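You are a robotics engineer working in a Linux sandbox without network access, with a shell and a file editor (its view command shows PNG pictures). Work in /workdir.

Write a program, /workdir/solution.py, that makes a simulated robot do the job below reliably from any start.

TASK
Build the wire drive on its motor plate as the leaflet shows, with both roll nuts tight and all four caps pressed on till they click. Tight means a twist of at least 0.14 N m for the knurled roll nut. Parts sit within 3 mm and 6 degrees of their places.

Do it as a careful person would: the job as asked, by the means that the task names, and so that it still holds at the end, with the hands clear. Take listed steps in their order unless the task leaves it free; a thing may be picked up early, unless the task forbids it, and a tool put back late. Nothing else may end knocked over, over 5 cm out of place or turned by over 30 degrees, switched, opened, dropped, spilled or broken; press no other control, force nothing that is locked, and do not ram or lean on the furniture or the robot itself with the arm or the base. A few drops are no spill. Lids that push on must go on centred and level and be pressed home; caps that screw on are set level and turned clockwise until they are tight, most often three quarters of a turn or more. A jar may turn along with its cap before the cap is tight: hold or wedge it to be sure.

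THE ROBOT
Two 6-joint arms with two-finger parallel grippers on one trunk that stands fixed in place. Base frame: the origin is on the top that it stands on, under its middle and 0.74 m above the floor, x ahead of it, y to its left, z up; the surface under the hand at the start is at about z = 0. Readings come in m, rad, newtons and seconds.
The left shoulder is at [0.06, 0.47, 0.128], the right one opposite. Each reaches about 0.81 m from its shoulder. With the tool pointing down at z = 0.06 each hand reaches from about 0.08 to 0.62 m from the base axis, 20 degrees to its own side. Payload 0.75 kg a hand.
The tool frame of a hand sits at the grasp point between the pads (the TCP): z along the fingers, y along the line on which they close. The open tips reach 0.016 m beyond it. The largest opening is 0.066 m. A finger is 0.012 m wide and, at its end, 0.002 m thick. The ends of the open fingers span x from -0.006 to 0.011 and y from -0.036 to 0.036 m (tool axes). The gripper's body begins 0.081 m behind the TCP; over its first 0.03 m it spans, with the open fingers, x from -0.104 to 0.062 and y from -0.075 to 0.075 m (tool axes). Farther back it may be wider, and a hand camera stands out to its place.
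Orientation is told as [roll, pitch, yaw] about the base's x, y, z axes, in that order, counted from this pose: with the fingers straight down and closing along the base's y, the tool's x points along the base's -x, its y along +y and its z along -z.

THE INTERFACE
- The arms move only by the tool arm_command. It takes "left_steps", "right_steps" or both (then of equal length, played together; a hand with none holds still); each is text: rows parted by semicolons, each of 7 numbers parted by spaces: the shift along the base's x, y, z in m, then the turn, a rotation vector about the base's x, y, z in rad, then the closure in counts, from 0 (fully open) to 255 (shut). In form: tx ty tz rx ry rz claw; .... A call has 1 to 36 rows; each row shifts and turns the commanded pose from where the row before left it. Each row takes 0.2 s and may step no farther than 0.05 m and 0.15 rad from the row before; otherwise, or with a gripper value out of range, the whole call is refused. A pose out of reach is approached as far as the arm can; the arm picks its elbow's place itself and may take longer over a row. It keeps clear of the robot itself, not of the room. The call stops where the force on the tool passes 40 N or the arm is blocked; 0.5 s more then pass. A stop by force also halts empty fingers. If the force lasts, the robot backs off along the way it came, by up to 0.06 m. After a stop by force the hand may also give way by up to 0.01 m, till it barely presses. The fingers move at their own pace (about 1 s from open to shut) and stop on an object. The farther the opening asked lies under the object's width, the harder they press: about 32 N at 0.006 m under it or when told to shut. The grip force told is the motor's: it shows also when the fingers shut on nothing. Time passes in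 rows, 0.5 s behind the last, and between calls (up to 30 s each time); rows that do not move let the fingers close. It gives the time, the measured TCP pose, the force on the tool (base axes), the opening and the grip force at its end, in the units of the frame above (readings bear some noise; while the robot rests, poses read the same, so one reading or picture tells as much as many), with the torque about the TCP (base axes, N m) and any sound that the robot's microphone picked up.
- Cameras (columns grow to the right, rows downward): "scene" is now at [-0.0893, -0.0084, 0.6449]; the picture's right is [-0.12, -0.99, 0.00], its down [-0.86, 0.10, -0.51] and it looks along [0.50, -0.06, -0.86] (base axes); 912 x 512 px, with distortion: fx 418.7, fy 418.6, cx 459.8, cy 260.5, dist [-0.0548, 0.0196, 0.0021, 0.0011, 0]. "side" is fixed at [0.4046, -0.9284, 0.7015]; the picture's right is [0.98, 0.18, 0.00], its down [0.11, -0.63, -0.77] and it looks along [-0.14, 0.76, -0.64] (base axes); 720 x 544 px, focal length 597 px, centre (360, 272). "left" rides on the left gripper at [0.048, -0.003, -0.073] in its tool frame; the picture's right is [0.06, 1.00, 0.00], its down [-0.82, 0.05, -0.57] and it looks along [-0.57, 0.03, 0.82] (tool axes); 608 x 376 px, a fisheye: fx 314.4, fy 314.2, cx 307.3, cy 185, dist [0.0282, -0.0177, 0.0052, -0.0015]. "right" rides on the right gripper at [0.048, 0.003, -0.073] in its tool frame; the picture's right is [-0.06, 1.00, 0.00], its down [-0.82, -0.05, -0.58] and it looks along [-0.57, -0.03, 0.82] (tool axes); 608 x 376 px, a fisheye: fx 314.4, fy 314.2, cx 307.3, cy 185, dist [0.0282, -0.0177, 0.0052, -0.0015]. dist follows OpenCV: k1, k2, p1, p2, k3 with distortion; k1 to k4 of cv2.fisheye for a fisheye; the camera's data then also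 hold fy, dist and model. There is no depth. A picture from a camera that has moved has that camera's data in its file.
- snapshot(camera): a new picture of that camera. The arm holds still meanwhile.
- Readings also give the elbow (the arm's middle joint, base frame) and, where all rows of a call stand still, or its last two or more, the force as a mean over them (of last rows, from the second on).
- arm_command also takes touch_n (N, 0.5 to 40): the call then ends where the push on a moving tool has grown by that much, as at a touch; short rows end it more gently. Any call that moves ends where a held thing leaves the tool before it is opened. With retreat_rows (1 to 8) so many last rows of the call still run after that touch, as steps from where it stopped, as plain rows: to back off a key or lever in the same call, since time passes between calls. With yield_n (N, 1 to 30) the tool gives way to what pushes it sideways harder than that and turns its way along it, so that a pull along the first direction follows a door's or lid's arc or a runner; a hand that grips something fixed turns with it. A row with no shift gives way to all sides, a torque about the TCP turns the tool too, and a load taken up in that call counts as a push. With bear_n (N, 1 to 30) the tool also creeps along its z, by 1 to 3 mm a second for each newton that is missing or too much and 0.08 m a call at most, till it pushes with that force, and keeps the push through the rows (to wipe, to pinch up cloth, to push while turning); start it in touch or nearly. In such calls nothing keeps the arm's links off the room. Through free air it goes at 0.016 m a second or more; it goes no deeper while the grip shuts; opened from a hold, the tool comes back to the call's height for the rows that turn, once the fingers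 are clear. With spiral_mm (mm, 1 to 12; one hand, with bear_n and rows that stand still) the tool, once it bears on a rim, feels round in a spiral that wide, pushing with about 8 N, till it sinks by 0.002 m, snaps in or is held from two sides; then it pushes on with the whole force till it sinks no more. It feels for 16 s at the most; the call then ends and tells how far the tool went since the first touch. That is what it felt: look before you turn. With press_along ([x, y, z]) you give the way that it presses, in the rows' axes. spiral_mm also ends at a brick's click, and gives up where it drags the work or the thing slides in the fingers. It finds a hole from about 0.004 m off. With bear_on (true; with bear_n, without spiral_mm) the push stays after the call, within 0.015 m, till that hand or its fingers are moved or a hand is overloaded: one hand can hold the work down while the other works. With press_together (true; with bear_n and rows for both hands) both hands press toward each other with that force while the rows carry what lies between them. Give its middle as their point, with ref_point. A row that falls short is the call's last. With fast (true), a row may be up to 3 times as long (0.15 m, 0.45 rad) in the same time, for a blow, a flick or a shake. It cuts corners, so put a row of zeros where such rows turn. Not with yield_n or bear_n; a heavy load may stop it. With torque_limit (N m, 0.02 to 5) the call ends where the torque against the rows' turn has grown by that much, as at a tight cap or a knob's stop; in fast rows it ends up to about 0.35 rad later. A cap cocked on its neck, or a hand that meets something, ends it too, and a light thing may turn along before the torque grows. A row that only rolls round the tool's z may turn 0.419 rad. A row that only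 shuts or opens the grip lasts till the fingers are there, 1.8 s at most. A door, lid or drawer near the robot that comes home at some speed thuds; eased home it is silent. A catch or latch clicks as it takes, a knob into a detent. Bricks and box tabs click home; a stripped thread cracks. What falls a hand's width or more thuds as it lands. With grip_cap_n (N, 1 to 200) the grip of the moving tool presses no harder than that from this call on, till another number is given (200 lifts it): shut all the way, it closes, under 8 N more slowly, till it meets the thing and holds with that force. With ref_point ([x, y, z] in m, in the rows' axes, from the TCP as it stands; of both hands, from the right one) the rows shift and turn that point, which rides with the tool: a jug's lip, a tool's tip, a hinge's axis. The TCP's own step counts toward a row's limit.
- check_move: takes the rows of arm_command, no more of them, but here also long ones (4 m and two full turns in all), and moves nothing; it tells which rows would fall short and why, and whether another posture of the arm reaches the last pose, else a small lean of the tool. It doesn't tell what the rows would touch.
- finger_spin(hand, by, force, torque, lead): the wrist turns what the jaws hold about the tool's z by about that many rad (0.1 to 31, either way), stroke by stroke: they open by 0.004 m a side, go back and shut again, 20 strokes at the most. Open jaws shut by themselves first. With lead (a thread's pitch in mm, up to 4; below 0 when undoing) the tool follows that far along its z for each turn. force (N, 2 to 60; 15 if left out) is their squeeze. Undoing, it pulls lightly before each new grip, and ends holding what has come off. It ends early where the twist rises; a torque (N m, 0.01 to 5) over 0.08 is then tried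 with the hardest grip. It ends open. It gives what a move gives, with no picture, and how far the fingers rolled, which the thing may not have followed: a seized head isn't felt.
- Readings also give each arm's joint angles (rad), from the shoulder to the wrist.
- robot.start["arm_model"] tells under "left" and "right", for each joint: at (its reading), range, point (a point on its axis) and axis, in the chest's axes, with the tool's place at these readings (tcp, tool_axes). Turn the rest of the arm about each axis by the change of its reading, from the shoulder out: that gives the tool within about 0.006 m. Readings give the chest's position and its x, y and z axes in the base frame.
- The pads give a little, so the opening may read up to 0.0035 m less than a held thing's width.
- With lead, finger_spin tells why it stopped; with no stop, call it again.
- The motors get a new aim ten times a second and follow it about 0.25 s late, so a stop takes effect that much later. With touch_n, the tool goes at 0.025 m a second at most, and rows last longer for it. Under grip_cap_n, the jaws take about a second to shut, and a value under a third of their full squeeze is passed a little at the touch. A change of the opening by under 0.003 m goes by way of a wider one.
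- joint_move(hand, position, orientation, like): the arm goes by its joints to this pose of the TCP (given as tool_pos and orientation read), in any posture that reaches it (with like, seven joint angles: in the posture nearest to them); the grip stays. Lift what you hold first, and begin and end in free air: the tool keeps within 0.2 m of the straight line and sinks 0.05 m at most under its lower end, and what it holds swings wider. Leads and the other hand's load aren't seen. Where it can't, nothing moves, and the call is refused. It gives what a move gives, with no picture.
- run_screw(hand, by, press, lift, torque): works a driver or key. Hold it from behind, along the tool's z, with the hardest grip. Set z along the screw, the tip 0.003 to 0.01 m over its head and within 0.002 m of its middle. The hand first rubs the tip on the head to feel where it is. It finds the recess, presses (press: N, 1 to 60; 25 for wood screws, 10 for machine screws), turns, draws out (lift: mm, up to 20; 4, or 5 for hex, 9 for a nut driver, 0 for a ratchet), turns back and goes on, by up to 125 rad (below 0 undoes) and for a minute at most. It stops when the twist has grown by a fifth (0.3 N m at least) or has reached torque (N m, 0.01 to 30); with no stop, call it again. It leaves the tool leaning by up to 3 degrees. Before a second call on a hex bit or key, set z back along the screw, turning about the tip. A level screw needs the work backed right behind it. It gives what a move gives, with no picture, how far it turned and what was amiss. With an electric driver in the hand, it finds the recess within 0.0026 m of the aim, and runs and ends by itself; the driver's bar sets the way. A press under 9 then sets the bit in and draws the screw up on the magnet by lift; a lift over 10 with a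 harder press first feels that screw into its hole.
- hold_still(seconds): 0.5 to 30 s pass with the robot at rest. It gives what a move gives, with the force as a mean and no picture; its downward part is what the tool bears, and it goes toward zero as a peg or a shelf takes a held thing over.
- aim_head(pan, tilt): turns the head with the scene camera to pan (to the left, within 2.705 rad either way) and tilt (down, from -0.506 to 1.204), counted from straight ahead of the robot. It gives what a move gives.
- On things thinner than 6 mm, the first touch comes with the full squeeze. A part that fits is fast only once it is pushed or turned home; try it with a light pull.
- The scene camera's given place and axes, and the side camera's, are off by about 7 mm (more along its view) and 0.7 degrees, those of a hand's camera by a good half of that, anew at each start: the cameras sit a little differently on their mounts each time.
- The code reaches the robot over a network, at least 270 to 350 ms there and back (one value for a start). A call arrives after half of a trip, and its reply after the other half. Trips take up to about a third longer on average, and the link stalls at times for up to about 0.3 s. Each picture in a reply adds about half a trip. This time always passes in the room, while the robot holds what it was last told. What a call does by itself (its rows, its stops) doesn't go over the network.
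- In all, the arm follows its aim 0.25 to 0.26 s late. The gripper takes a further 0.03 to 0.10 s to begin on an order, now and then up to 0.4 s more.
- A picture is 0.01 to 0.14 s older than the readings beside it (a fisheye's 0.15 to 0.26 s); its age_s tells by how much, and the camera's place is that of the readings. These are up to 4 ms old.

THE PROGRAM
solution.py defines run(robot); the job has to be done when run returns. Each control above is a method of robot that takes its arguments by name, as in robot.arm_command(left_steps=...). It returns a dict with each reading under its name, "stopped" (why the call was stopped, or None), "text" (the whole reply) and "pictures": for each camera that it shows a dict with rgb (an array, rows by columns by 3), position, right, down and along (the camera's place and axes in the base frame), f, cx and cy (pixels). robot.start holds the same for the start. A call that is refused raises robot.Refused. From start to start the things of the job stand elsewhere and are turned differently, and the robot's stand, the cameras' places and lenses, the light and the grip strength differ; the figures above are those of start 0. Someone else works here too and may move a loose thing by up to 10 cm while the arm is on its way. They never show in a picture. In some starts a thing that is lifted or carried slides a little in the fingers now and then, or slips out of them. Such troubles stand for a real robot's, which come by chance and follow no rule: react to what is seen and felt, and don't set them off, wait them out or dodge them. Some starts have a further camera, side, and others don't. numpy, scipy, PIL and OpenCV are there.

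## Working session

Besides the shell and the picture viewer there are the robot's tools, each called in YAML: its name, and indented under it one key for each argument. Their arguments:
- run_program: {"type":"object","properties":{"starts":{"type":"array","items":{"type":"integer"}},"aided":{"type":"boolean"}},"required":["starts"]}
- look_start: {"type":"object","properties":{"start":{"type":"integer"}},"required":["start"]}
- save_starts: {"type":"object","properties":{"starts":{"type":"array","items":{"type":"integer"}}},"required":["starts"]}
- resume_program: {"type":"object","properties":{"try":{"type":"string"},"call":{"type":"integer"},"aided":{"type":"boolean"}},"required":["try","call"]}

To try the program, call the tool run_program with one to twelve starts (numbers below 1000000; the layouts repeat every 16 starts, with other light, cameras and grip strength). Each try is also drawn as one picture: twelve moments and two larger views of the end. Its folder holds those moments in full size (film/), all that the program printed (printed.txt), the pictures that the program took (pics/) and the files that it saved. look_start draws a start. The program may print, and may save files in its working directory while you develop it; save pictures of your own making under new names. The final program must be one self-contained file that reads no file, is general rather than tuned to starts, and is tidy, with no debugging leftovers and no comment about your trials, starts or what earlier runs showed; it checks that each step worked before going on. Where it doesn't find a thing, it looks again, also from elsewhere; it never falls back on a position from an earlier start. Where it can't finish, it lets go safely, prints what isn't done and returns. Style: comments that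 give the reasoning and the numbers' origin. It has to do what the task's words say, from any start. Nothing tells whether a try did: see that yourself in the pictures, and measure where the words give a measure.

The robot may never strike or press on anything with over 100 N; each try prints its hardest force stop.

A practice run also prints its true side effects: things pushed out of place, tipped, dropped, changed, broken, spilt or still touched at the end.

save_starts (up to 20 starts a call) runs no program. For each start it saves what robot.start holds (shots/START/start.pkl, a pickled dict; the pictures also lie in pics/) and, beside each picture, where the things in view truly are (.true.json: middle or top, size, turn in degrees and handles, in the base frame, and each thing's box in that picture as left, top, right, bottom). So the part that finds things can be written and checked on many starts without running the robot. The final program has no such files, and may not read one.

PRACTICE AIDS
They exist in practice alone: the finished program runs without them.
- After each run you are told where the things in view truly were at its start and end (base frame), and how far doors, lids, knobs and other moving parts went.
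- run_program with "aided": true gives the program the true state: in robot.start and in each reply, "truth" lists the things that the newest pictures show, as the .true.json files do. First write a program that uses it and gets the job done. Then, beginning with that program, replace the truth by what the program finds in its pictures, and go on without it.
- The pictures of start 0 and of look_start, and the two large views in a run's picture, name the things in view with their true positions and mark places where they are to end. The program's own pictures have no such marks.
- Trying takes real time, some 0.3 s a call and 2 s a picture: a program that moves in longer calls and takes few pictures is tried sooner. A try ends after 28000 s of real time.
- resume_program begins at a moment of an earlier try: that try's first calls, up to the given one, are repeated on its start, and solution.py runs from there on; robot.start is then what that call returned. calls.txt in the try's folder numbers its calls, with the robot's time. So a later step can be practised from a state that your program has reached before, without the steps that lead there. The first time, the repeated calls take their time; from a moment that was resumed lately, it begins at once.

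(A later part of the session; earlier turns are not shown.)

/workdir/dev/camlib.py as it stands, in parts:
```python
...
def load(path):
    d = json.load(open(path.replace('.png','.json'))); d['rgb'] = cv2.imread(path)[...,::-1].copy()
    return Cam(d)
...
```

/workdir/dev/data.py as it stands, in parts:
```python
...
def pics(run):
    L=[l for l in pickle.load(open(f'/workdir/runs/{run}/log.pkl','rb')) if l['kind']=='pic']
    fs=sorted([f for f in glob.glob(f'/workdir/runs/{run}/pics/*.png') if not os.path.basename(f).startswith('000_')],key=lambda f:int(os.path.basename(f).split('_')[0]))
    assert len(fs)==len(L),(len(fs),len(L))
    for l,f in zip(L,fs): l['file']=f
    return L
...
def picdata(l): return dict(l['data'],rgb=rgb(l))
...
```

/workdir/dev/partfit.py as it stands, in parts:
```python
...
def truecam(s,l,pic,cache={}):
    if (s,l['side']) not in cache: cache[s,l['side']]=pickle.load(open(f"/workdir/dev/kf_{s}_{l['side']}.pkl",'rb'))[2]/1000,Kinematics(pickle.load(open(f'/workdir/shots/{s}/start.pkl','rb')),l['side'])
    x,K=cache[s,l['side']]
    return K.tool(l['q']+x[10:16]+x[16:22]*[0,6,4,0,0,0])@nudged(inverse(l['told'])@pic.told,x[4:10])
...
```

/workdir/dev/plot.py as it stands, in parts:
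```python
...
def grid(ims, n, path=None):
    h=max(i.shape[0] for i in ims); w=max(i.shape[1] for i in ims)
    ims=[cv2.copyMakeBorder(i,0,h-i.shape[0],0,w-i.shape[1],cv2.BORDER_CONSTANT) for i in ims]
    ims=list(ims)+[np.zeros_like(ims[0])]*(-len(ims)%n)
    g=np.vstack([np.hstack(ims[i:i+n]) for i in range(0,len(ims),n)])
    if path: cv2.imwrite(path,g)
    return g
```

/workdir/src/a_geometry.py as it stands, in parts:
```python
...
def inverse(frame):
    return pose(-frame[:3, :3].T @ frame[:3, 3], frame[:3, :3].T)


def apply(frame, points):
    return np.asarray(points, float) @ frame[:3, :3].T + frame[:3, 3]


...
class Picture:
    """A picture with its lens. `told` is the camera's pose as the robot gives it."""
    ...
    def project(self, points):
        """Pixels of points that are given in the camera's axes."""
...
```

```bash
cd /workdir; for f in data.py plot.py ba.py platefit.py platefit2.py partfit.py fingerfit.py kinfit.py collect_arm.py; do echo "#### $f"; cat dev/$f; done
```

```text
#### data.py
import sys, pickle, glob, json, os
sys.path.insert(0,'/workdir/src'); sys.path.insert(0,'/workdir/dev')
import numpy as np, cv2
np.set_printoptions(precision=3,suppress=True,linewidth=200)
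def pics(run):
    L=[l for l in pickle.load(open(f'/workdir/runs/{run}/log.pkl','rb')) if l['kind']=='pic']
    fs=sorted([f for f in glob.glob(f'/workdir/runs/{run}/pics/*.png') if not os.path.basename(f).startswith('000_')],key=lambda f:int(os.path.basename(f).split('_')[0]))
    assert len(fs)==len(L),(len(fs),len(L))
    for l,f in zip(L,fs): l['file']=f
    return L
def rgb(l): return cv2.imread(l['file'])[...,::-1].copy()
def picdata(l): return dict(l['data'],rgb=rgb(l))
def gam(i): return np.clip(255*(i/255.)**0.75*1.1,0,255).astype('uint8')
#### plot.py
import cv2, numpy as np
COL=[(200,0,0),(0,140,0),(0,0,220),(0,140,220),(160,0,160),(140,140,0),(90,90,90)]
def panel(series, w=600, h=260, title='', xs=None, line=True):
    im=np.full((h,w,3),255,np.uint8)
    series=[np.asarray(s,float) for s in series]
    if xs is None: xs=[np.arange(len(s)) for s in series]
    lo=min(np.nanmin(s) for s in series); hi=max(np.nanmax(s) for s in series)+1e-9
    x0=min(np.min(x) for x in xs); x1=max(np.max(x) for x in xs)+1e-9
    Y=lambda v:h-20-(v-lo)/(hi-lo)*(h-40); X=lambda v:50+(v-x0)/(x1-x0)*(w-60)
    def ticks(a,b):
        st=10**np.floor(np.log10((b-a)/4)); st*= 5 if (b-a)/st>20 else 2 if (b-a)/st>8 else 1
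        return np.arange(np.ceil(a/st)*st,b,st)
    for v in ticks(lo,hi):
        cv2.line(im,(50,int(Y(v))),(w,int(Y(v))),(225,225,225)); cv2.putText(im,'%.3g'%round(v,6),(2,int(Y(v))+4),0,0.38,(0,0,0))
    for v in ticks(x0,x1):
        cv2.line(im,(int(X(v)),20),(int(X(v)),h-20),(225,225,225)); cv2.putText(im,'%.3g'%round(v,6),(int(X(v))-8,h-5),0,0.38,(0,0,0))
    for k,(s,x) in enumerate(zip(series,xs)):
        p=np.c_[X(np.asarray(x)),Y(s)]; p=p[np.isfinite(p).all(1)].astype(np.int32)
        if line: cv2.polylines(im,[p],False,COL[k%7],1,cv2.LINE_AA)
        for q in p: cv2.circle(im,tuple(map(int,q)),2,COL[k%7],-1)
    cv2.putText(im,title,(55,13),0,0.45,(0,0,0)); return im
def grid(ims, n, path=None):
    h=max(i.shape[0] for i in ims); w=max(i.shape[1] for i in ims)
    ims=[cv2.copyMakeBorder(i,0,h-i.shape[0],0,w-i.shape[1],cv2.BORDER_CONSTANT) for i in ims]
    ims=list(ims)+[np.zeros_like(ims[0])]*(-len(ims)%n)
    g=np.vstack([np.hstack(ims[i:i+n]) for i in range(0,len(ims),n)])
    if path: cv2.imwrite(path,g)
    return g
#### ba.py
from data import *
from plot import *
from c_edges import *
def draw(pic,bodies,frame,others=(),k=2,fit=None,roi=None,creases=0.4):
    o=fit.outline if fit is not None and hasattr(fit,'outline') else Outline(pic,bodies,frame,others,creases)
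    px=pic.project(apply(frame,o.points))
    if roi is not None:
        c=pic.project(apply(frame@bodies[0][1],bodies[0][0].centre)); r=roi[0] or int(bodies[0][0].radius/np.linalg.norm(frame[:3,3])*pic.focal[0]*1.1+6); k=roi[1]/(2*r)
        c=np.clip(np.rint(c),0,(pic.width-1,pic.height-1))+0.5; im=cv2.getRectSubPix(pic.rgb,(2*r,2*r),tuple(map(float,c))); px=px-(c-r+0.5); size=(roi[1],roi[1])
    else: im=pic.rgb; size=(int(pic.width*k),int(pic.height*k))
    im=cv2.resize(gam(im)[...,::-1],size,interpolation=cv2.INTER_CUBIC)
    for i,p in enumerate(px):
        col=(0,255,0) if fit is None or not hasattr(fit,'found') or fit.found[i]>0.4 else (255,0,255)
        cv2.circle(im,tuple(int(v) for v in np.rint(((p+0.5)*k-0.5)*16)),14 if o.weight[i]>0.9 else 8,col,-1,cv2.LINE_AA,4)
    return np.ascontiguousarray(im[::-1,::-1]) if pic.fisheye else im
def bundle(build,params,views,free,iters=4,widths=(2.5,1.2),creases=0.4,psig=3.0,minscore=0.3):
    """views: dicts with pic, frame, prior, centre, others; optional bodies(shape)"""
    params=dict(params); p0=np.array([params[k] for k in free])
    for it in range(iters):
        sh=build(**params); D=[]
        for k in free:
            e=build(**dict(params,**{k:params[k]+1e-4})).edges
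            if len(e)!=len(sh.edges): D.append(-(build(**dict(params,**{k:params[k]-1e-4})).edges[:,:3]-sh.edges[:,:3])/1e-4)
            else: D.append((e[:,:3]-sh.edges[:,:3])/1e-4)
        D=np.stack(D,-1)
        from scipy.spatial import cKDTree
        H=np.eye(len(free))/psig**2; g=(p0-np.array([params[k] for k in free]))/psig**2; sc=[]
        for v in views:
            bodies=v['bodies'](sh) if 'bodies' in v else [(sh,np.eye(4))]
            f=fit_edges(v['pic'],bodies,v['frame'],v['prior'],v['others'],creases=creases,centre=v['centre'],widths=widths); v['fit']=f; sc.append(f.score)
            if f.score<minscore: continue
            v['frame']=f.frame; o=f.outline
            idx=cKDTree(np.vstack([apply(a,s.edges[:,:3]) for s,a in bodies])).query(o.points)[1]
            Dall=np.vstack([np.einsum('ij,njk->nik',a[:3,:3],D) for s,a in bodies])
            _,sl=pixel_slopes(v['pic'],f.frame,o.points); A=np.einsum('nk,nkj->nj',o.normal,sl); B=np.einsum('nj,njk->nk',A[:,:3],Dall[idx]); w=f.weight
            Haa=A.T@(A*w[:,None])+v['prior']; Hab=A.T@(B*w[:,None]); ga=A.T@(w*f.gap)+v['prior']@step_between(f.frame,v['centre'])
            H+=B.T@(B*w[:,None])-Hab.T@np.linalg.solve(Haa,Hab); g+=B.T@(w*f.gap)-Hab.T@np.linalg.solve(Haa,ga)
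        d=np.linalg.solve(H,g)
        for k,x in zip(free,d): params[k]+=x*1.3
    sd=np.sqrt(np.diag(np.linalg.inv(H)))
    print('score %.3f'%np.mean(sc),'step %.2f'%np.abs(d).max(),' '.join('%s=%.2f%s'%(k,params[k],'(%.1f)'%s if s>0.15 else '') for k,s in zip(free,sd)))
    return params
FH=Shape([Solid([rectangle(-34,36,-4,28,-56),rectangle(-11,13,-4,6,20)],'unknown',50)])
def hull(l,pic):
    T=inverse(pic.told)@l['told']; w=l['width']/2
    return [(FH,T@pose([0,w,0])),(FH,T@pose([0,-w,0],np.diag([1.,-1,1])))]
#### platefit.py
from ba import *
def ring(x0,x1,y,r,z):
    a=(np.arange(8))/7*np.pi/2
    return np.vstack([np.c_[cx+r*np.cos(a+k*np.pi/2),cy+r*np.sin(a+k*np.pi/2),np.full(8,z)] for k,(cx,cy) in enumerate([(x1-r,y-r),(x0+r,y-r),(x0+r,r-y),(x1-r,r-y)])])[[0,2,5,7,8,10,13,15,16,18,21,23,24,26,29,31]]
def cheek(half,inner,outer,h,ch,lip):
    return Solid([rectangle(-half,half,inner,outer,0),rectangle(-half,half,inner,outer,h-ch),rectangle(-half,half,outer-lip,outer,h)],'black')
def build(x0,x1,py,pr,pt,sy,sox,soy,six,siy,sh,sch,sl,fx,fy,fw,fi,fo,fh,fb,fch,d1,d2,dy,dw,di,do,dh,db,dch,scx,scy,scr,sch2,ax,ay,ar,ah,ar2,ah2,aw,awh,vx,vy,vr,vh,vr2,vw,mx,mr,mh,mr2,mw,padx,pady,padr,bx0,bx1,by,bz,sx):
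    S=[Solid([ring(x0,x1,py,pr,-pt),ring(x0,x1,py,pr,0)],'plate',3.0),block(bx0,bx1,-by,by,bz-6,bz,'base',4.0)]
    for y in (-sy,0,sy):
        for k in range(4):
            S.append((cheek(sox,siy,soy,sh,sch,sl) if k%2==0 else cheek(siy,six,sox,sh,sch,sl)).moved((sx if y else 0,y,0),rot_z(k*np.pi/2)))
    for s in (1,-1):
        for k in (1,3): S.append(cheek(fw,fi,fo,fh,fch,sl).moved((fx,s*fy,0),rot_z(k*np.pi/2)))
        S.append(block(fx-fi,fx+fi,s*fy-fw,s*fy+fw,0,fb,'black'))
        for x in (d1,d2):
            for k in (0,2): S.append(cheek(dw,di,do,dh,dch,sl).moved((x,s*dy,0),rot_z(k*np.pi/2)))
            S.append(block(x-dw,x+dw,s*dy-di,s*dy+di,0,db,'black'))
        S+=[disc(scr,0,sch2,'steel',scx,s*scy),disc(aw,0,awh,'plate',ax,s*ay),disc(vw,0,awh,'plate',vx,s*vy),disc(padr,0,awh,'plate',padx,s*pady)]
        S+=[disc(ar,0,ah,'plate',ax,s*ay),turned([(ar-1,ah),(ar2,ah2)],'steel',ax,s*ay),disc(vr,0,vh-2.5,'plate',vx,s*vy),turned([(vr,vh-2.5),(vr2,vh)],'steel',vx,s*vy)]
    S+=[disc(mw,0,awh,'plate',mx,0),turned([(mr*2**.5,0),(mr*2**.5,mh-2.5)],'plate',mx,0,4),turned([(mr*2**.5,mh-2.5),(mr2*2**.5,mh)],'steel',mx,0,4)]
    return Shape(S)
P=dict(x0=-59,x1=88,py=110,pr=10,pt=6,sy=88,sox=10,soy=13,six=6.5,siy=9.5,sh=9,sch=2.5,sl=1,fx=26,fy=69,fw=3,fi=6.5,fo=10,fh=10,fb=2,fch=2.5,d1=47,d2=78,dy=83,dw=3,di=9.5,do=13,dh=18,db=5,dch=2.5,scx=-51,scy=99,scr=3.5,sch2=1.5,ax=-20,ay=40,ar=5,ah=26,ar2=2,ah2=32,aw=11,awh=1.5,vx=60,vy=20,vr=4,vh=28,vr2=2.5,vw=9,mx=-34,mr=4,mh=23,mr2=2.8,mw=8,padx=18.3,pady=40,padr=8,bx0=-62,bx1=92,by=125,bz=-60,sx=0)
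if __name__=='__main__':
    import time
    fs=sorted(glob.glob('../runs/003_start0/pics/*.png'))[19:]
    sh=build(**P); W=pose([0.281,-0.097,0.067],rot_z(0.0)); views=[]
    l0=pics('005_start0'); l0=[l for l in l0 if l['cam']=='right'][0]; p0=Picture(picdata(l0)); others=hull(l0,p0)
    pr=sure(.01,.01,.01,.05,.05,.05)
    for f in fs:
        pic=Picture(dict(json.load(open(f[:-3]+'json')),rgb=cv2.imread(f)[...,::-1])); F=inverse(pic.told)@W; t=time.time()
        fit=fit_edges(pic,[(sh,np.eye(4))],F,pr,others,search=25,widths=(7,5,3,2)); print(round(fit.score,2),fit.count,round(time.time()-t,2),step_between(W,pic.told@fit.frame)*1000)
        views.append(dict(pic=pic,frame=fit.frame,prior=pr,centre=F,others=others,fit=fit))
    free=[k for k in P if k not in('ay','sl','pt')]
    P=bundle(build,P,views,'x0 x1 py sy fx fy d1 d2 dy sh dh fh sox soy do fo scx scy'.split(),iters=3,widths=(6,5),minscore=0)
    P=bundle(build,P,views,free,iters=3,widths=(4,3),minscore=0)
    pickle.dump(P,open('P.pkl','wb')); sh=build(**P)
    grid([draw(v['pic'],[(sh,np.eye(4))],v['frame'],others,k=2.5)[300:,250:1200] for v in [views[i] for i in (0,4,7,11)]],2,'../tmp/a.png')
#### platefit2.py
from platefit import *
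P=pickle.load(open('P.pkl','rb')); P.update(by=120,sch=3,bz=-64); sh=build(**P); B=[(sh,np.eye(4))]
pr=sure(.01,.01,.01,.05,.05,.05); views=[]
for s,C in {0:(0.281,-0.097),2:(0.306,0.055),3:(0.274,-0.002),15:(0.345,0.061)}.items():
    L=pics(f'005_start{s}')
    pic=Picture(picdata(L[0]))
    f=max((fit_edges(pic,B,inverse(pic.told)@pose([*C,0.07],rot_z(y*DEG)),sure(.02,.02,.01,.015,.015,.1),search=12) for y in range(-16,17,4)),key=lambda f:f.score)
    W=pic.told@f.frame; print(s,'scene',f.score,W[:3,3],rotvec(W[:3,:3])/DEG); W=pose(W[:3,3],rot_z(yaw_of(W)))
    for l in L:
        if l['tag'] not in('plate','step'): continue
        pic=Picture(picdata(l)); others=hull(l,pic); F=inverse(pic.told)@W
        fit=fit_edges(pic,B,F,pr,others,search=45,widths=(6,4,2.5,1.2))
        if fit.score<0.6: fit=fit_edges(pic,B,fit.frame,pr,others,search=20,widths=(8,6,4,2.5,1.2),centre=F)
        del pic.slopes
        views.append(dict(pic=pic,frame=fit.frame,prior=pr*0.1,centre=F,others=others,score=fit.score,s=s,l=l))
    print(np.round([v['score'] for v in views if v['s']==s],2).min(),np.percentile([v['score'] for v in views if v['s']==s],[5,50]))
free=[k for k in P if k not in('ay','pt','sx','pady')]
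sub=[v for v in views if v['l']['tag']=='plate' and v['score']>0.55][::2]
P=bundle(build,P,sub,free,iters=5,widths=(2.0,),minscore=0.5)
pickle.dump(P,open('P2.pkl','wb')); B=[(build(**P),np.eye(4))]; out=[]
for v in views:
    f=fit_edges(v['pic'],B,v['frame'],pr*0.1,v['others'],centre=v['centre'],widths=(2,1.2)); del v['pic'].slopes
    out.append(dict(s=v['s'],l=v['l'],frame=f.frame,info=f.information,score=f.score,told=v['pic'].told))
pickle.dump(out,open('plateviews.pkl','wb'))
#### partfit.py
from ba import *
import sys
def teeth(n,root,tip,wr,wt,h,mat,ph=0):
    ring=lambda z:[(root-0.5,-wr,z),(tip,-wt,z),(tip,wt,z),(root-0.5,wr,z)]
    t=Solid([ring(0),ring(h)],mat,2.0)
    return [t.moved((0,0,0),rot_z((k+ph)*2*np.pi/n)) for k in range(n)]
def pinion(root,tip,wr,wt,h,hub,H,sq,ph):
    return Shape([disc(root,0,h,'black'),disc(hub,h,H,'black'),block(-sq,sq,-sq,sq,H-1,H+.03,'hole')]+teeth(16,root,tip,wr,wt,h,'black',ph/10))
def gear(root,tip,wr,wt,h,hub,H,ho,ph):
    return Shape([disc(root,0,h,'steel'),disc(hub,h,H,'steel'),disc(ho,H-1,H+.03,'hole')]+teeth(26,root,tip,wr,wt,h,'steel',ph/10))
def feed(r,H,a,b,ho): return Shape([disc(r,0,H,'steel'),disc(a,H-2,H+.02,'red'),disc(b,H-2,H+.04,'steel')])
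def press(r,H,a,b,ho): return Shape([disc(r,0,H,'steel'),disc(a,H-3,H+.02,'base'),disc(b,H-3,H+.04,'steel'),disc(ho,H-3,H+.06,'hole')])
def nut(r,H): return Shape([disc(r,0,H,'black')])
def cap(r,H,c,cz,mat='white'): return Shape([turned([(r,0),(r,H-cz),(r-c,H)],mat)])
def gcap(r,H,c,cz): return cap(r,H,c,cz,'green')
def guide(mat,two):
    def f(a,b,H,nz,r0,r1,L):
        n=turned([(r0,b),(r1,b+L)],mat)
        return Shape([block(-a,a,-b,b,0,H,mat)]+[n.moved((0,0,nz),rot_x(s*np.pi/2)) for s in ((1,-1) if two else (-1,))])
    return f
def bar(p,q,w,h,mat):
    d=np.subtract(q,p); return block(0,np.hypot(*d),-w,w,0,h,mat).moved((*p,0),rot_z(math.atan2(d[1],d[0])))
def arm(s,mat):
    def f(br,bh,ho,w,w2,h,ex,ey,er,eh,pr,H,pr2,tx,ty,tw,tl,th):
        return Shape([disc(br,0,bh,mat),disc(ho,bh-3,bh+.03,'hole'),bar((0,0),(ex,s*ey),w,h,mat),bar((ex,s*ey),(tx,s*ty),w2,h,mat),disc(er,0,eh,mat,ex,s*ey),turned([(pr,eh),(pr,H-2),(pr2,H)],'steel',ex,s*ey),block(tx-tw,tx+tw,s*ty-tl,s*ty+tl,0,th,mat)])
    return f
def tens(k,k0,k1,r,f,f0,f1,n,n0):
    c=1/math.cos(np.pi/8)
    return Shape([s.moved((0,0,11),rot_y(np.pi/2)) for s in (turned([(k*c,k0),(k*c,k1)],'red',corners=8),disc(r,f1,k0,'steel'),turned([(f*c,f0),(f*c,f1)],'steel',corners=8),disc(n,n0,f0,'steel'))])
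G=dict(a=6,b=9,H=30,nz=20,r0=3.5,r1=2,L=16)
AP=dict(br=8.5,bh=20,ho=4.3,w=5.5,w2=5.5,h=10,ex=-41.4,ey=20,er=9,eh=12,pr=4,H=29,pr2=2.5,tx=-33,ty=64,tw=5.5,tl=6,th=20)
PARTS={'motor pinion':(pinion,dict(root=13.5,tip=18,wr=1.5,wt=0.4,h=10,hub=8.5,H=24,sq=4.3,ph=0)),'drive gear':(gear,dict(root=23.5,tip=28,wr=1.5,wt=.4,h=10,hub=9.5,H=22,ho=5.3,ph=0)),
'grooved feed roll':(feed,dict(r=20,H=12,a=18.3,b=11,ho=10)),'smooth pressure roll':(press,dict(r=18.3,H=12,a=15,b=8.5,ho=5)),'knurled roll nut':(nut,dict(r=13.3,H=15)),'pivot cap':(cap,dict(r=8.5,H=13,c=1.5,cz=1.5)),
'inlet guide':(guide('white',0),G),'outlet guide':(guide('brass',0),G),'middle guide':(guide('blue',1),dict(G,L=7)),'yellow':(arm(-1,'yellow'),AP),'orange':(arm(1,'orange'),AP),
'spring tensioner':(tens,dict(k=11,k0=17,k1=33,r=8,f=11,f0=-28,f1=-25,n=3.5,n0=-33))}
def truecam(s,l,pic,cache={}):
    if (s,l['side']) not in cache: cache[s,l['side']]=pickle.load(open(f"/workdir/dev/kf_{s}_{l['side']}.pkl",'rb'))[2]/1000,Kinematics(pickle.load(open(f'/workdir/shots/{s}/start.pkl','rb')),l['side'])
    x,K=cache[s,l['side']]
    return K.tool(l['q']+x[10:16]+x[16:22]*[0,6,4,0,0,0])@nudged(inverse(l['told'])@pic.told,x[4:10])
if __name__=='__main__':
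    ALL=[(s,l) for s in (0,2,3,15) for l in pics(f'005_start{s}') if isinstance(l['tag'],dict)]
    ims=[]
    for name,(b,P) in PARTS.items():
        sh=b(**P); views=[]
        for s,l in ALL:
            t=l['tag']; n=t['name'] if t['name']!='pressure arm' else {'left':'orange','right':'yellow'}[l['side']]
            if n!=name: continue
            pic=Picture(picdata(l)); C=inverse(truecam(s,l,pic)); others=hull(l,pic); pr=sure(.006,.006,.003,.01,.01,.03); fs=[]
            for k in range(4 if n not in('knurled roll nut','pivot cap','grooved feed roll','smooth pressure roll') else 1):
                F=C@pose([*t['centre'][:2],0],rot_z((t['yaw']+90*k)*DEG))@pose([*-sh.centre[:2],0])
                fs.append((fit_edges(pic,[(sh,np.eye(4))],F,pr,others,search=30,widths=(4,2.5,1.2)),F,k))
            f,F,k=max(fs,key=lambda a:a[0].score)
            if f.score>0.4: views.append(dict(pic=pic,frame=f.frame,centre=F,prior=pr,others=others,k=k,s=s))
        print(name,len(views),''.join(str(v['k']) for v in views),end=' ')
        if not views: continue
        fix={'spring tensioner':['k1','n0']}.get(name,[])
        P=bundle(b,P,views,[k for k in P if k not in fix],iters=5,widths=(2.5,),psig=2)
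        print('   dz',np.round([step_between(v['centre'],v['frame'])[2]*1000 for v in views],0))
        for v in (views[0],views[-2]): ims.append(draw(v['pic'],[(b(**P),np.eye(4))],v['frame'],fit=v['fit'],roi=(0,300)))
    grid(ims,6,'../tmp/a.png')
#### fingerfit.py
from ba import *
def build(zt,xa,xb,yi,t,xc,xd,yi2,yo2):
    return Shape([Solid([rectangle(xc,xd,yi2,yo2,-35),rectangle(xa,xb,yi,yi+t,zt)],'finger',1.2)])
BULGE=Shape([Solid([rectangle(-28,31,1,22,-62),rectangle(-28,31,1,22,-42),rectangle(-22,23,1,20,-32)],'unknown',50)])
P=dict(zt=16,xa=-5,xb=5,yi=0,t=1.5,xc=-22,xd=22,yi2=2,yo2=17)
M=np.diag([1.,-1,1]); views=[]
for s in (0,2,3,15):
    for side in ('left','right'):
        x=pickle.load(open(f'kf_{s}_{side}.pkl','rb'))[2]
        for l in pics(f'005_start{s}'):
            if l['side']!=side or l['tag'] not in('finger0','finger60','finger120','finger180','finger220'): continue
            pic=Picture(picdata(l)); F=inverse(nudged(inverse(l['told'])@pic.told,x[4:10]/1000)); w=l['width']/2
            at=[pose([0,w,0]),pose([0,-w,0],M)]
            views.append(dict(pic=pic,frame=F,centre=F,prior=sure(.001,.001,.001,.004,.004,.008),others=[(BULGE,F@a) for a in at],bodies=lambda sh,at=at:[(sh,a) for a in at],key=(s,side,l['tag'])))
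for v in views: v['prior']=v['prior']*1e4
P=bundle(build,P,views[::3],list(P),iters=5,widths=(8,),creases=0,minscore=0)
for v in views: v['prior']=v['prior']/1e4
P=bundle(build,P,views,list(P),iters=5,widths=(3,1.5),creases=0,minscore=0)
for v in views[:18]: print(v['key'],round(v['fit'].score,2),step_between(v['centre'],v['frame'])*1000)
sh=build(**P); ims=[]
for v in [views[i] for i in (0,10)]:
    im=draw(v['pic'],v['bodies'](sh),v['frame'],fit=v['fit'],k=1.5)[::-1,::-1].copy()
    for s,f in v['others']:
        px=v['pic'].project(apply(f,Shape([Solid(s.solids[0].rings*1000,'unknown',1)]).edges[:,:3])); cv2.polylines(im,[(cv2.convexHull(px.astype('f4'))*1.5).astype('i4')],True,(0,0,255))
    ims.append(im[::-1,::-1])
grid(ims,2,'../tmp/a.png')
#### kinfit.py
from data import *
from a_geometry import *
from scipy.optimize import least_squares
np.set_printoptions(precision=1)
V=[v for v in pickle.load(open('plateviews.pkl','rb')) if v['score']>0.62]
def grav(K,q):
    F=K.links(q); ax=np.array([f[:3,a] for f,a in zip(F,K.AXES)])
    M=[(1,0.8,apply(F[1],[0,0,0.2])),(2,0.7,apply(F[2],[0,0,0.2])),(5,1.0,apply(F[6],[-0.012,0,-0.095]))]
    return np.array([sum(m*9.81*np.cross(p-F[j][:3,3],-UP)@ax[j] for i,m,p in M if i>=j) for j in range(6)])
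for s in (0,2,3,15):
  st=pickle.load(open(f'../shots/{s}/start.pkl','rb'))
  LOG=pickle.load(open(f'/workdir/runs/005_start{s}/log.pkl','rb'))
  for side in ('left','right'):
    K=Kinematics(st,side); vs=[v for v in V if v['s']==s and v['l']['side']==side]
    if len(vs)<15: print(s,side,len(vs)); continue
    for v in vs:
        v['g']=grav(K,v['l']['q']); m=[l for l in LOG if l['kind']=='move' and np.allclose(l['q'],v['l']['q'])][0]; v['dir']=np.sign(m['lead'])
    X0=inverse(vs[0]['l']['told'])@vs[0]['told']; W0=vs[0]['told']@vs[0]['frame']
    def res(x,mask,raw=False):
        x=x*mask/1000; W=pose(W0[:3,3]+x[:3],rot_z(x[3])); X=nudged(X0,x[4:10]); out=[]
        for v in vs:
            q=v['l']['q']+x[10:16]+x[16:22]*v['g']+x[22:28]*v['dir']+x[28:34]*np.tanh(v['g']/0.02)
            C=K.tool(q)@X; F=v['frame'].copy(); F[:3,3]*=1+x[34]; M=W@inverse(F)
            Rz=rot_z(q[0]); tip=inverse(X0)[:3,3]
            out.append(np.r_[(apply(M,tip)-apply(C,tip))@Rz*1000,rotvec(M[:3,:3]@C[:3,:3].T)@Rz*1000])
        out=np.array(out)
        if raw: return out
        return np.r_[(out/[.5,.5,.5,3,3,3]).ravel(),x*1000/np.r_[[100]*3,1,[3]*3,[6]*3,[40]*6,[40]*6,[20]*12,20]]
    for name,rng in (('off',[]),('grav',range(16,22)),('+dir',range(16,28)),('+gs',range(16,34))):
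        mask=np.zeros(35); mask[:16]=1; mask[list(rng)]=1; mask[34]=1; mask[[28,29,30]]=0
        if name in('grav','+dir'): continue
        x=np.zeros(35)
        for it in range(6):
            r0=res(x,mask)
            if it<3: Jm=np.array([(res(x+e*0.01,mask)-r0)/0.01 for e in np.eye(35)]).T
            w=np.ones(len(r0))
            if it>1: w[:-35]=np.repeat(1/(1+(r0[:-35].reshape(-1,6)**2).mean(1)/2),6)
            x=x-np.linalg.solve(Jm.T@(Jm*w[:,None])+1e-9*np.eye(35),Jm.T@(w*r0))
        o=res(x,mask,True)
        print(s,side,len(vs),name,'rms',o.std(0),np.median(np.abs(o),0)*1.48)
    print('   W',W0[:3,3]*1000+x[:3],'X',x[4:10],'off',x[10:16],'\n   c',x[16:22],'dir',x[22:28],'gs',x[31:34],'scale',x[34:])
    pickle.dump((vs,o,x),open(f'kf_{s}_{side}.pkl','wb'))
#### collect_arm.py
import pickle, time
PLAY = np.array([4.0, 12.0, 10.0, 4.5, 5.0, 4.0]) * 1e-3
LOG=[]
def told_pose(reply, side):
    r,p,y = reply[side+'_orientation']
    return pose(reply[side+'_tool_pos'], rot_z(y)@rot_y(p)@rot_x(r)@FINGERS_DOWN)
class Arm:
    def __init__(s, robot, side):
        s.robot=robot; s.side=side; s.kin=Kinematics(robot.start, side); s.lead=np.zeros(6); s.claw=0; s.take(robot.start)
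    def take(s, r):
        s.reply=r; s.told=told_pose(r,s.side); s.q=s.kin.solve(s.told)
    def path(s, qs, hold=0, eps=0.0008, **kw):
        prev=s.kin.tool(s.q+s.lead); rows=[]; lead=s.lead.copy(); ref=s.q.copy()
        for q in qs:
            d=q-ref; mv=np.abs(d)>eps
            lead[mv]=np.sign(d[mv])*PLAY[mv]; ref[mv]=q[mv]
            T=s.kin.tool(ref+lead); dp=T[:3,3]-prev[:3,3]; dr=rotvec(T[:3,:3]@prev[:3,:3].T); prev=T
            n=int(max(np.linalg.norm(dp)/0.049,np.linalg.norm(dr)/0.149))+1
            rows+=[np.r_[dp/n,dr/n,s.claw]]*n
        rows+=[np.r_[np.zeros(6),s.claw]]*hold
        for i in range(0,len(rows),36):
            r=s.robot.arm_command(**{s.side+'_steps':'; '.join(' '.join('%.6f'%v for v in r) for r in rows[i:i+36])},**kw)
            if r['stopped']: print(r['stopped']); break
        q0=s.q; s.take(r); s.lead=lead
        r=dict(r); r.pop('pictures'); r.pop('truth',None)
        LOG.append(dict(kind='move',side=s.side,q0=q0,goal=qs[-1],q=s.q,lead=lead,rows=np.array(rows),reply=r))
    def go(s, T, **kw):
        q=s.kin.solve(T)
        if not s.kin.within_limits(q,0.12): return False
        st=step_between(s.told,T)
        n=int(max(np.linalg.norm(st[:3])/0.035,np.abs(q-s.q).max()/0.12))+1
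        s.path([s.q+(q-s.q)*(i+1)/n for i in range(n)],**kw); return True
    def snap(s, tag, cam=None):
        r=s.robot.snapshot(camera=cam or s.side)
        d=dict(r['pictures'][cam or s.side]); d.pop('rgb')
        LOG.append(dict(kind='pic',tag=tag,side=s.side,cam=cam or s.side,q=s.q,told=s.told,data=d,width=s.reply[s.side+'_gripper_width'],reply={k:v for k,v in s.reply.items() if k not in('pictures','truth')}))
def down(p,yaw=0,pitch=0,roll=0): return pose(p,rot_z(yaw)@rot_y(pitch)@rot_x(roll)@FINGERS_DOWN)
```

View /workdir/start0/pics/000_scene.png

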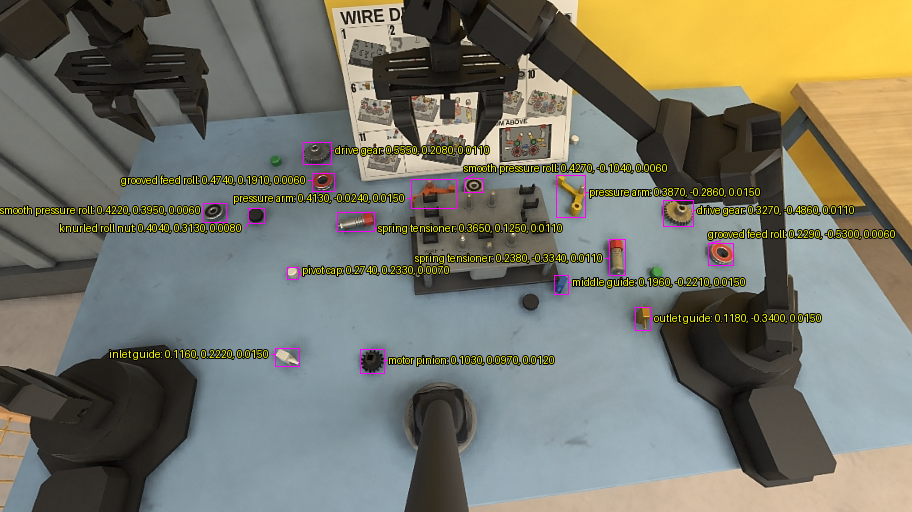

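```bash
cd /workdir; ls tmp | head -50; ls runs/003_start0/pics/*.png | head -40; cat runs/005_start0/calls.txt | head -5; python3 -c "
import pickle
s=pickle.load(open('shots/0/start.pkl','rb')); print(s.keys()); print(s['text'][:300])
"; cat shots/0/pics/000_scene.true.json | head -c 900
```

```text
a.png
b.png
leaf.png
m0.jpg
m1.jpg
runs/003_start0/pics/000_left.png
runs/003_start0/pics/000_right.png
runs/003_start0/pics/000_scene.png
runs/003_start0/pics/000_side.png
runs/003_start0/pics/003_right.png
runs/003_start0/pics/006_right.png
runs/003_start0/pics/008_right.png
runs/003_start0/pics/011_right.png
runs/003_start0/pics/013_right.png
runs/003_start0/pics/015_right.png
runs/003_start0/pics/018_right.png
runs/003_start0/pics/020_right.png
runs/003_start0/pics/022_right.png
runs/003_start0/pics/029_left.png
runs/003_start0/pics/031_left.png
runs/003_start0/pics/034_left.png
runs/003_start0/pics/036_left.png
runs/003_start0/pics/038_left.png
runs/003_start0/pics/041_left.png
runs/003_start0/pics/046_right.png
runs/003_start0/pics/049_right.png
runs/003_start0/pics/051_right.png
runs/003_start0/pics/053_right.png
runs/003_start0/pics/056_right.png
runs/003_start0/pics/058_right.png
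runs/003_start0/pics/061_right.png
runs/003_start0/pics/063_right.png
runs/003_start0/pics/065_right.png
runs/003_start0/pics/068_right.png
runs/003_start0/pics/070_right.png
runs/003_start0/pics/073_right.png
1 2.0 s arm_command
2 5.7 s arm_command
3 7.1 s aim_head
4 7.5 s snapshot
5 9.3 s aim_head
dict_keys(['stopped', 'text', 't', 'left_tool_pos', 'left_orientation', 'left_wrist_force', 'left_moment', 'left_gripper_width', 'left_gripper_force', 'left_joint angles', 'left_elbow', 'right_tool_pos', 'right_orientation', 'right_wrist_force', 'right_moment', 'right_gripper_width', 'right_gripper_force', 'right_joint angles', 'right_elbow', 'chest position', 'chest axes', 'head pan, tilt', 'pictures', 'arm_model'])
t: 0.0
left_tool_pos: [0.3676, 0.3184, 0.2557]
left_orientation: [0.007, 0.011, -0.005]
left_wrist_force: [-0.4, 0.2, -0.8]
left_moment: [-0.01, -0.04, -0.02]
left_gripper_width: 0.066
left_gripper_force: 0.2
left_joint angles: [0.457, -0.044, 0.0, 1.531, -0.002, 1.669, 0.452]
left_elbow: [0.1023, 0
{"time_s": 0.0, "things": [{"name": "motor pinion", "centre": [0.103, 0.097, 0.012], "size": [0.036, 0.036, 0.024], "yaw": -104.0, "tilt": 0, "foot_top_z": [0.0, 0.024], "box": [360, 349, 384, 373]}, {"name": "inlet guide", "centre": [0.116, 0.222, 0.015], "size": [0.034, 0.012, 0.03], "yaw": -121.0, "tilt": 0, "foot_top_z": [0.0, 0.03], "box": [275, 348, 299, 366]}, {"name": "middle guide", "centre": [0.196, -0.221, 0.015], "size": [0.032, 0.012, 0.03], "yaw": -36.0, "tilt": 0, "foot_top_z": [0.0, 0.03], "box": [554, 275, 568, 294]}, {"name": "outlet guide", "centre": [0.118, -0.34, 0.015], "size": [0.034, 0.012, 0.03], "yaw": 168.0, "tilt": 0, "foot_top_z": [0.0, 0.03], "box": [635, 307, 650, 330]}, {"name": "drive gear", "centre": [0.555, 0.208, 0.011], "size": [0.056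, 0.055, 0.022], "yaw": 159.0, "tilt": 0, "foot_top_z": [0.0, 0.022], "box": [303, 142, 331, 164]}, {"name": "grooved f
```

```bash
cd /workdir/dev; cat > crop1.py <<'E'
from partfit import *
ALL=[(s,l) for s in (0,2,3,15) for l in pics(f'005_start{s}') if isinstance(l['tag'],dict)]
import collections
print(collections.Counter(l['tag']['name'] for s,l in ALL))
ims=[]
for name in ('knurled roll nut','pressure arm','roll cap','grooved feed roll'):
    k=0
    for s,l in ALL:
        t=l['tag']
        if t['name']!=name: continue
        k+=1
        if k>6: break
        pic=Picture(picdata(l)); C=inverse(truecam(s,l,pic)); p=apply(C,t['centre']); c=pic.project(p); r=int(max(t['size'])*0.8/np.linalg.norm(p)*314)
        im=cv2.getRectSubPix(pic.rgb,(2*r,2*r),tuple(map(float,np.clip(c,0,(607,375)))))
        ims.append(cv2.resize(gam(im)[::-1,::-1,::-1],(300,300),interpolation=cv2.INTER_CUBIC))
grid(ims,6,'../tmp/a.png')
E
python3 crop1.py
```

```text
Counter({'spring tensioner': 24, 'motor pinion': 16, 'smooth pressure roll': 16, 'pivot cap': 16, 'grooved feed roll': 16, 'drive gear': 15, 'inlet guide': 12, 'knurled roll nut': 12, 'outlet guide': 12, 'pressure arm': 8, 'middle guide': 8})
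```

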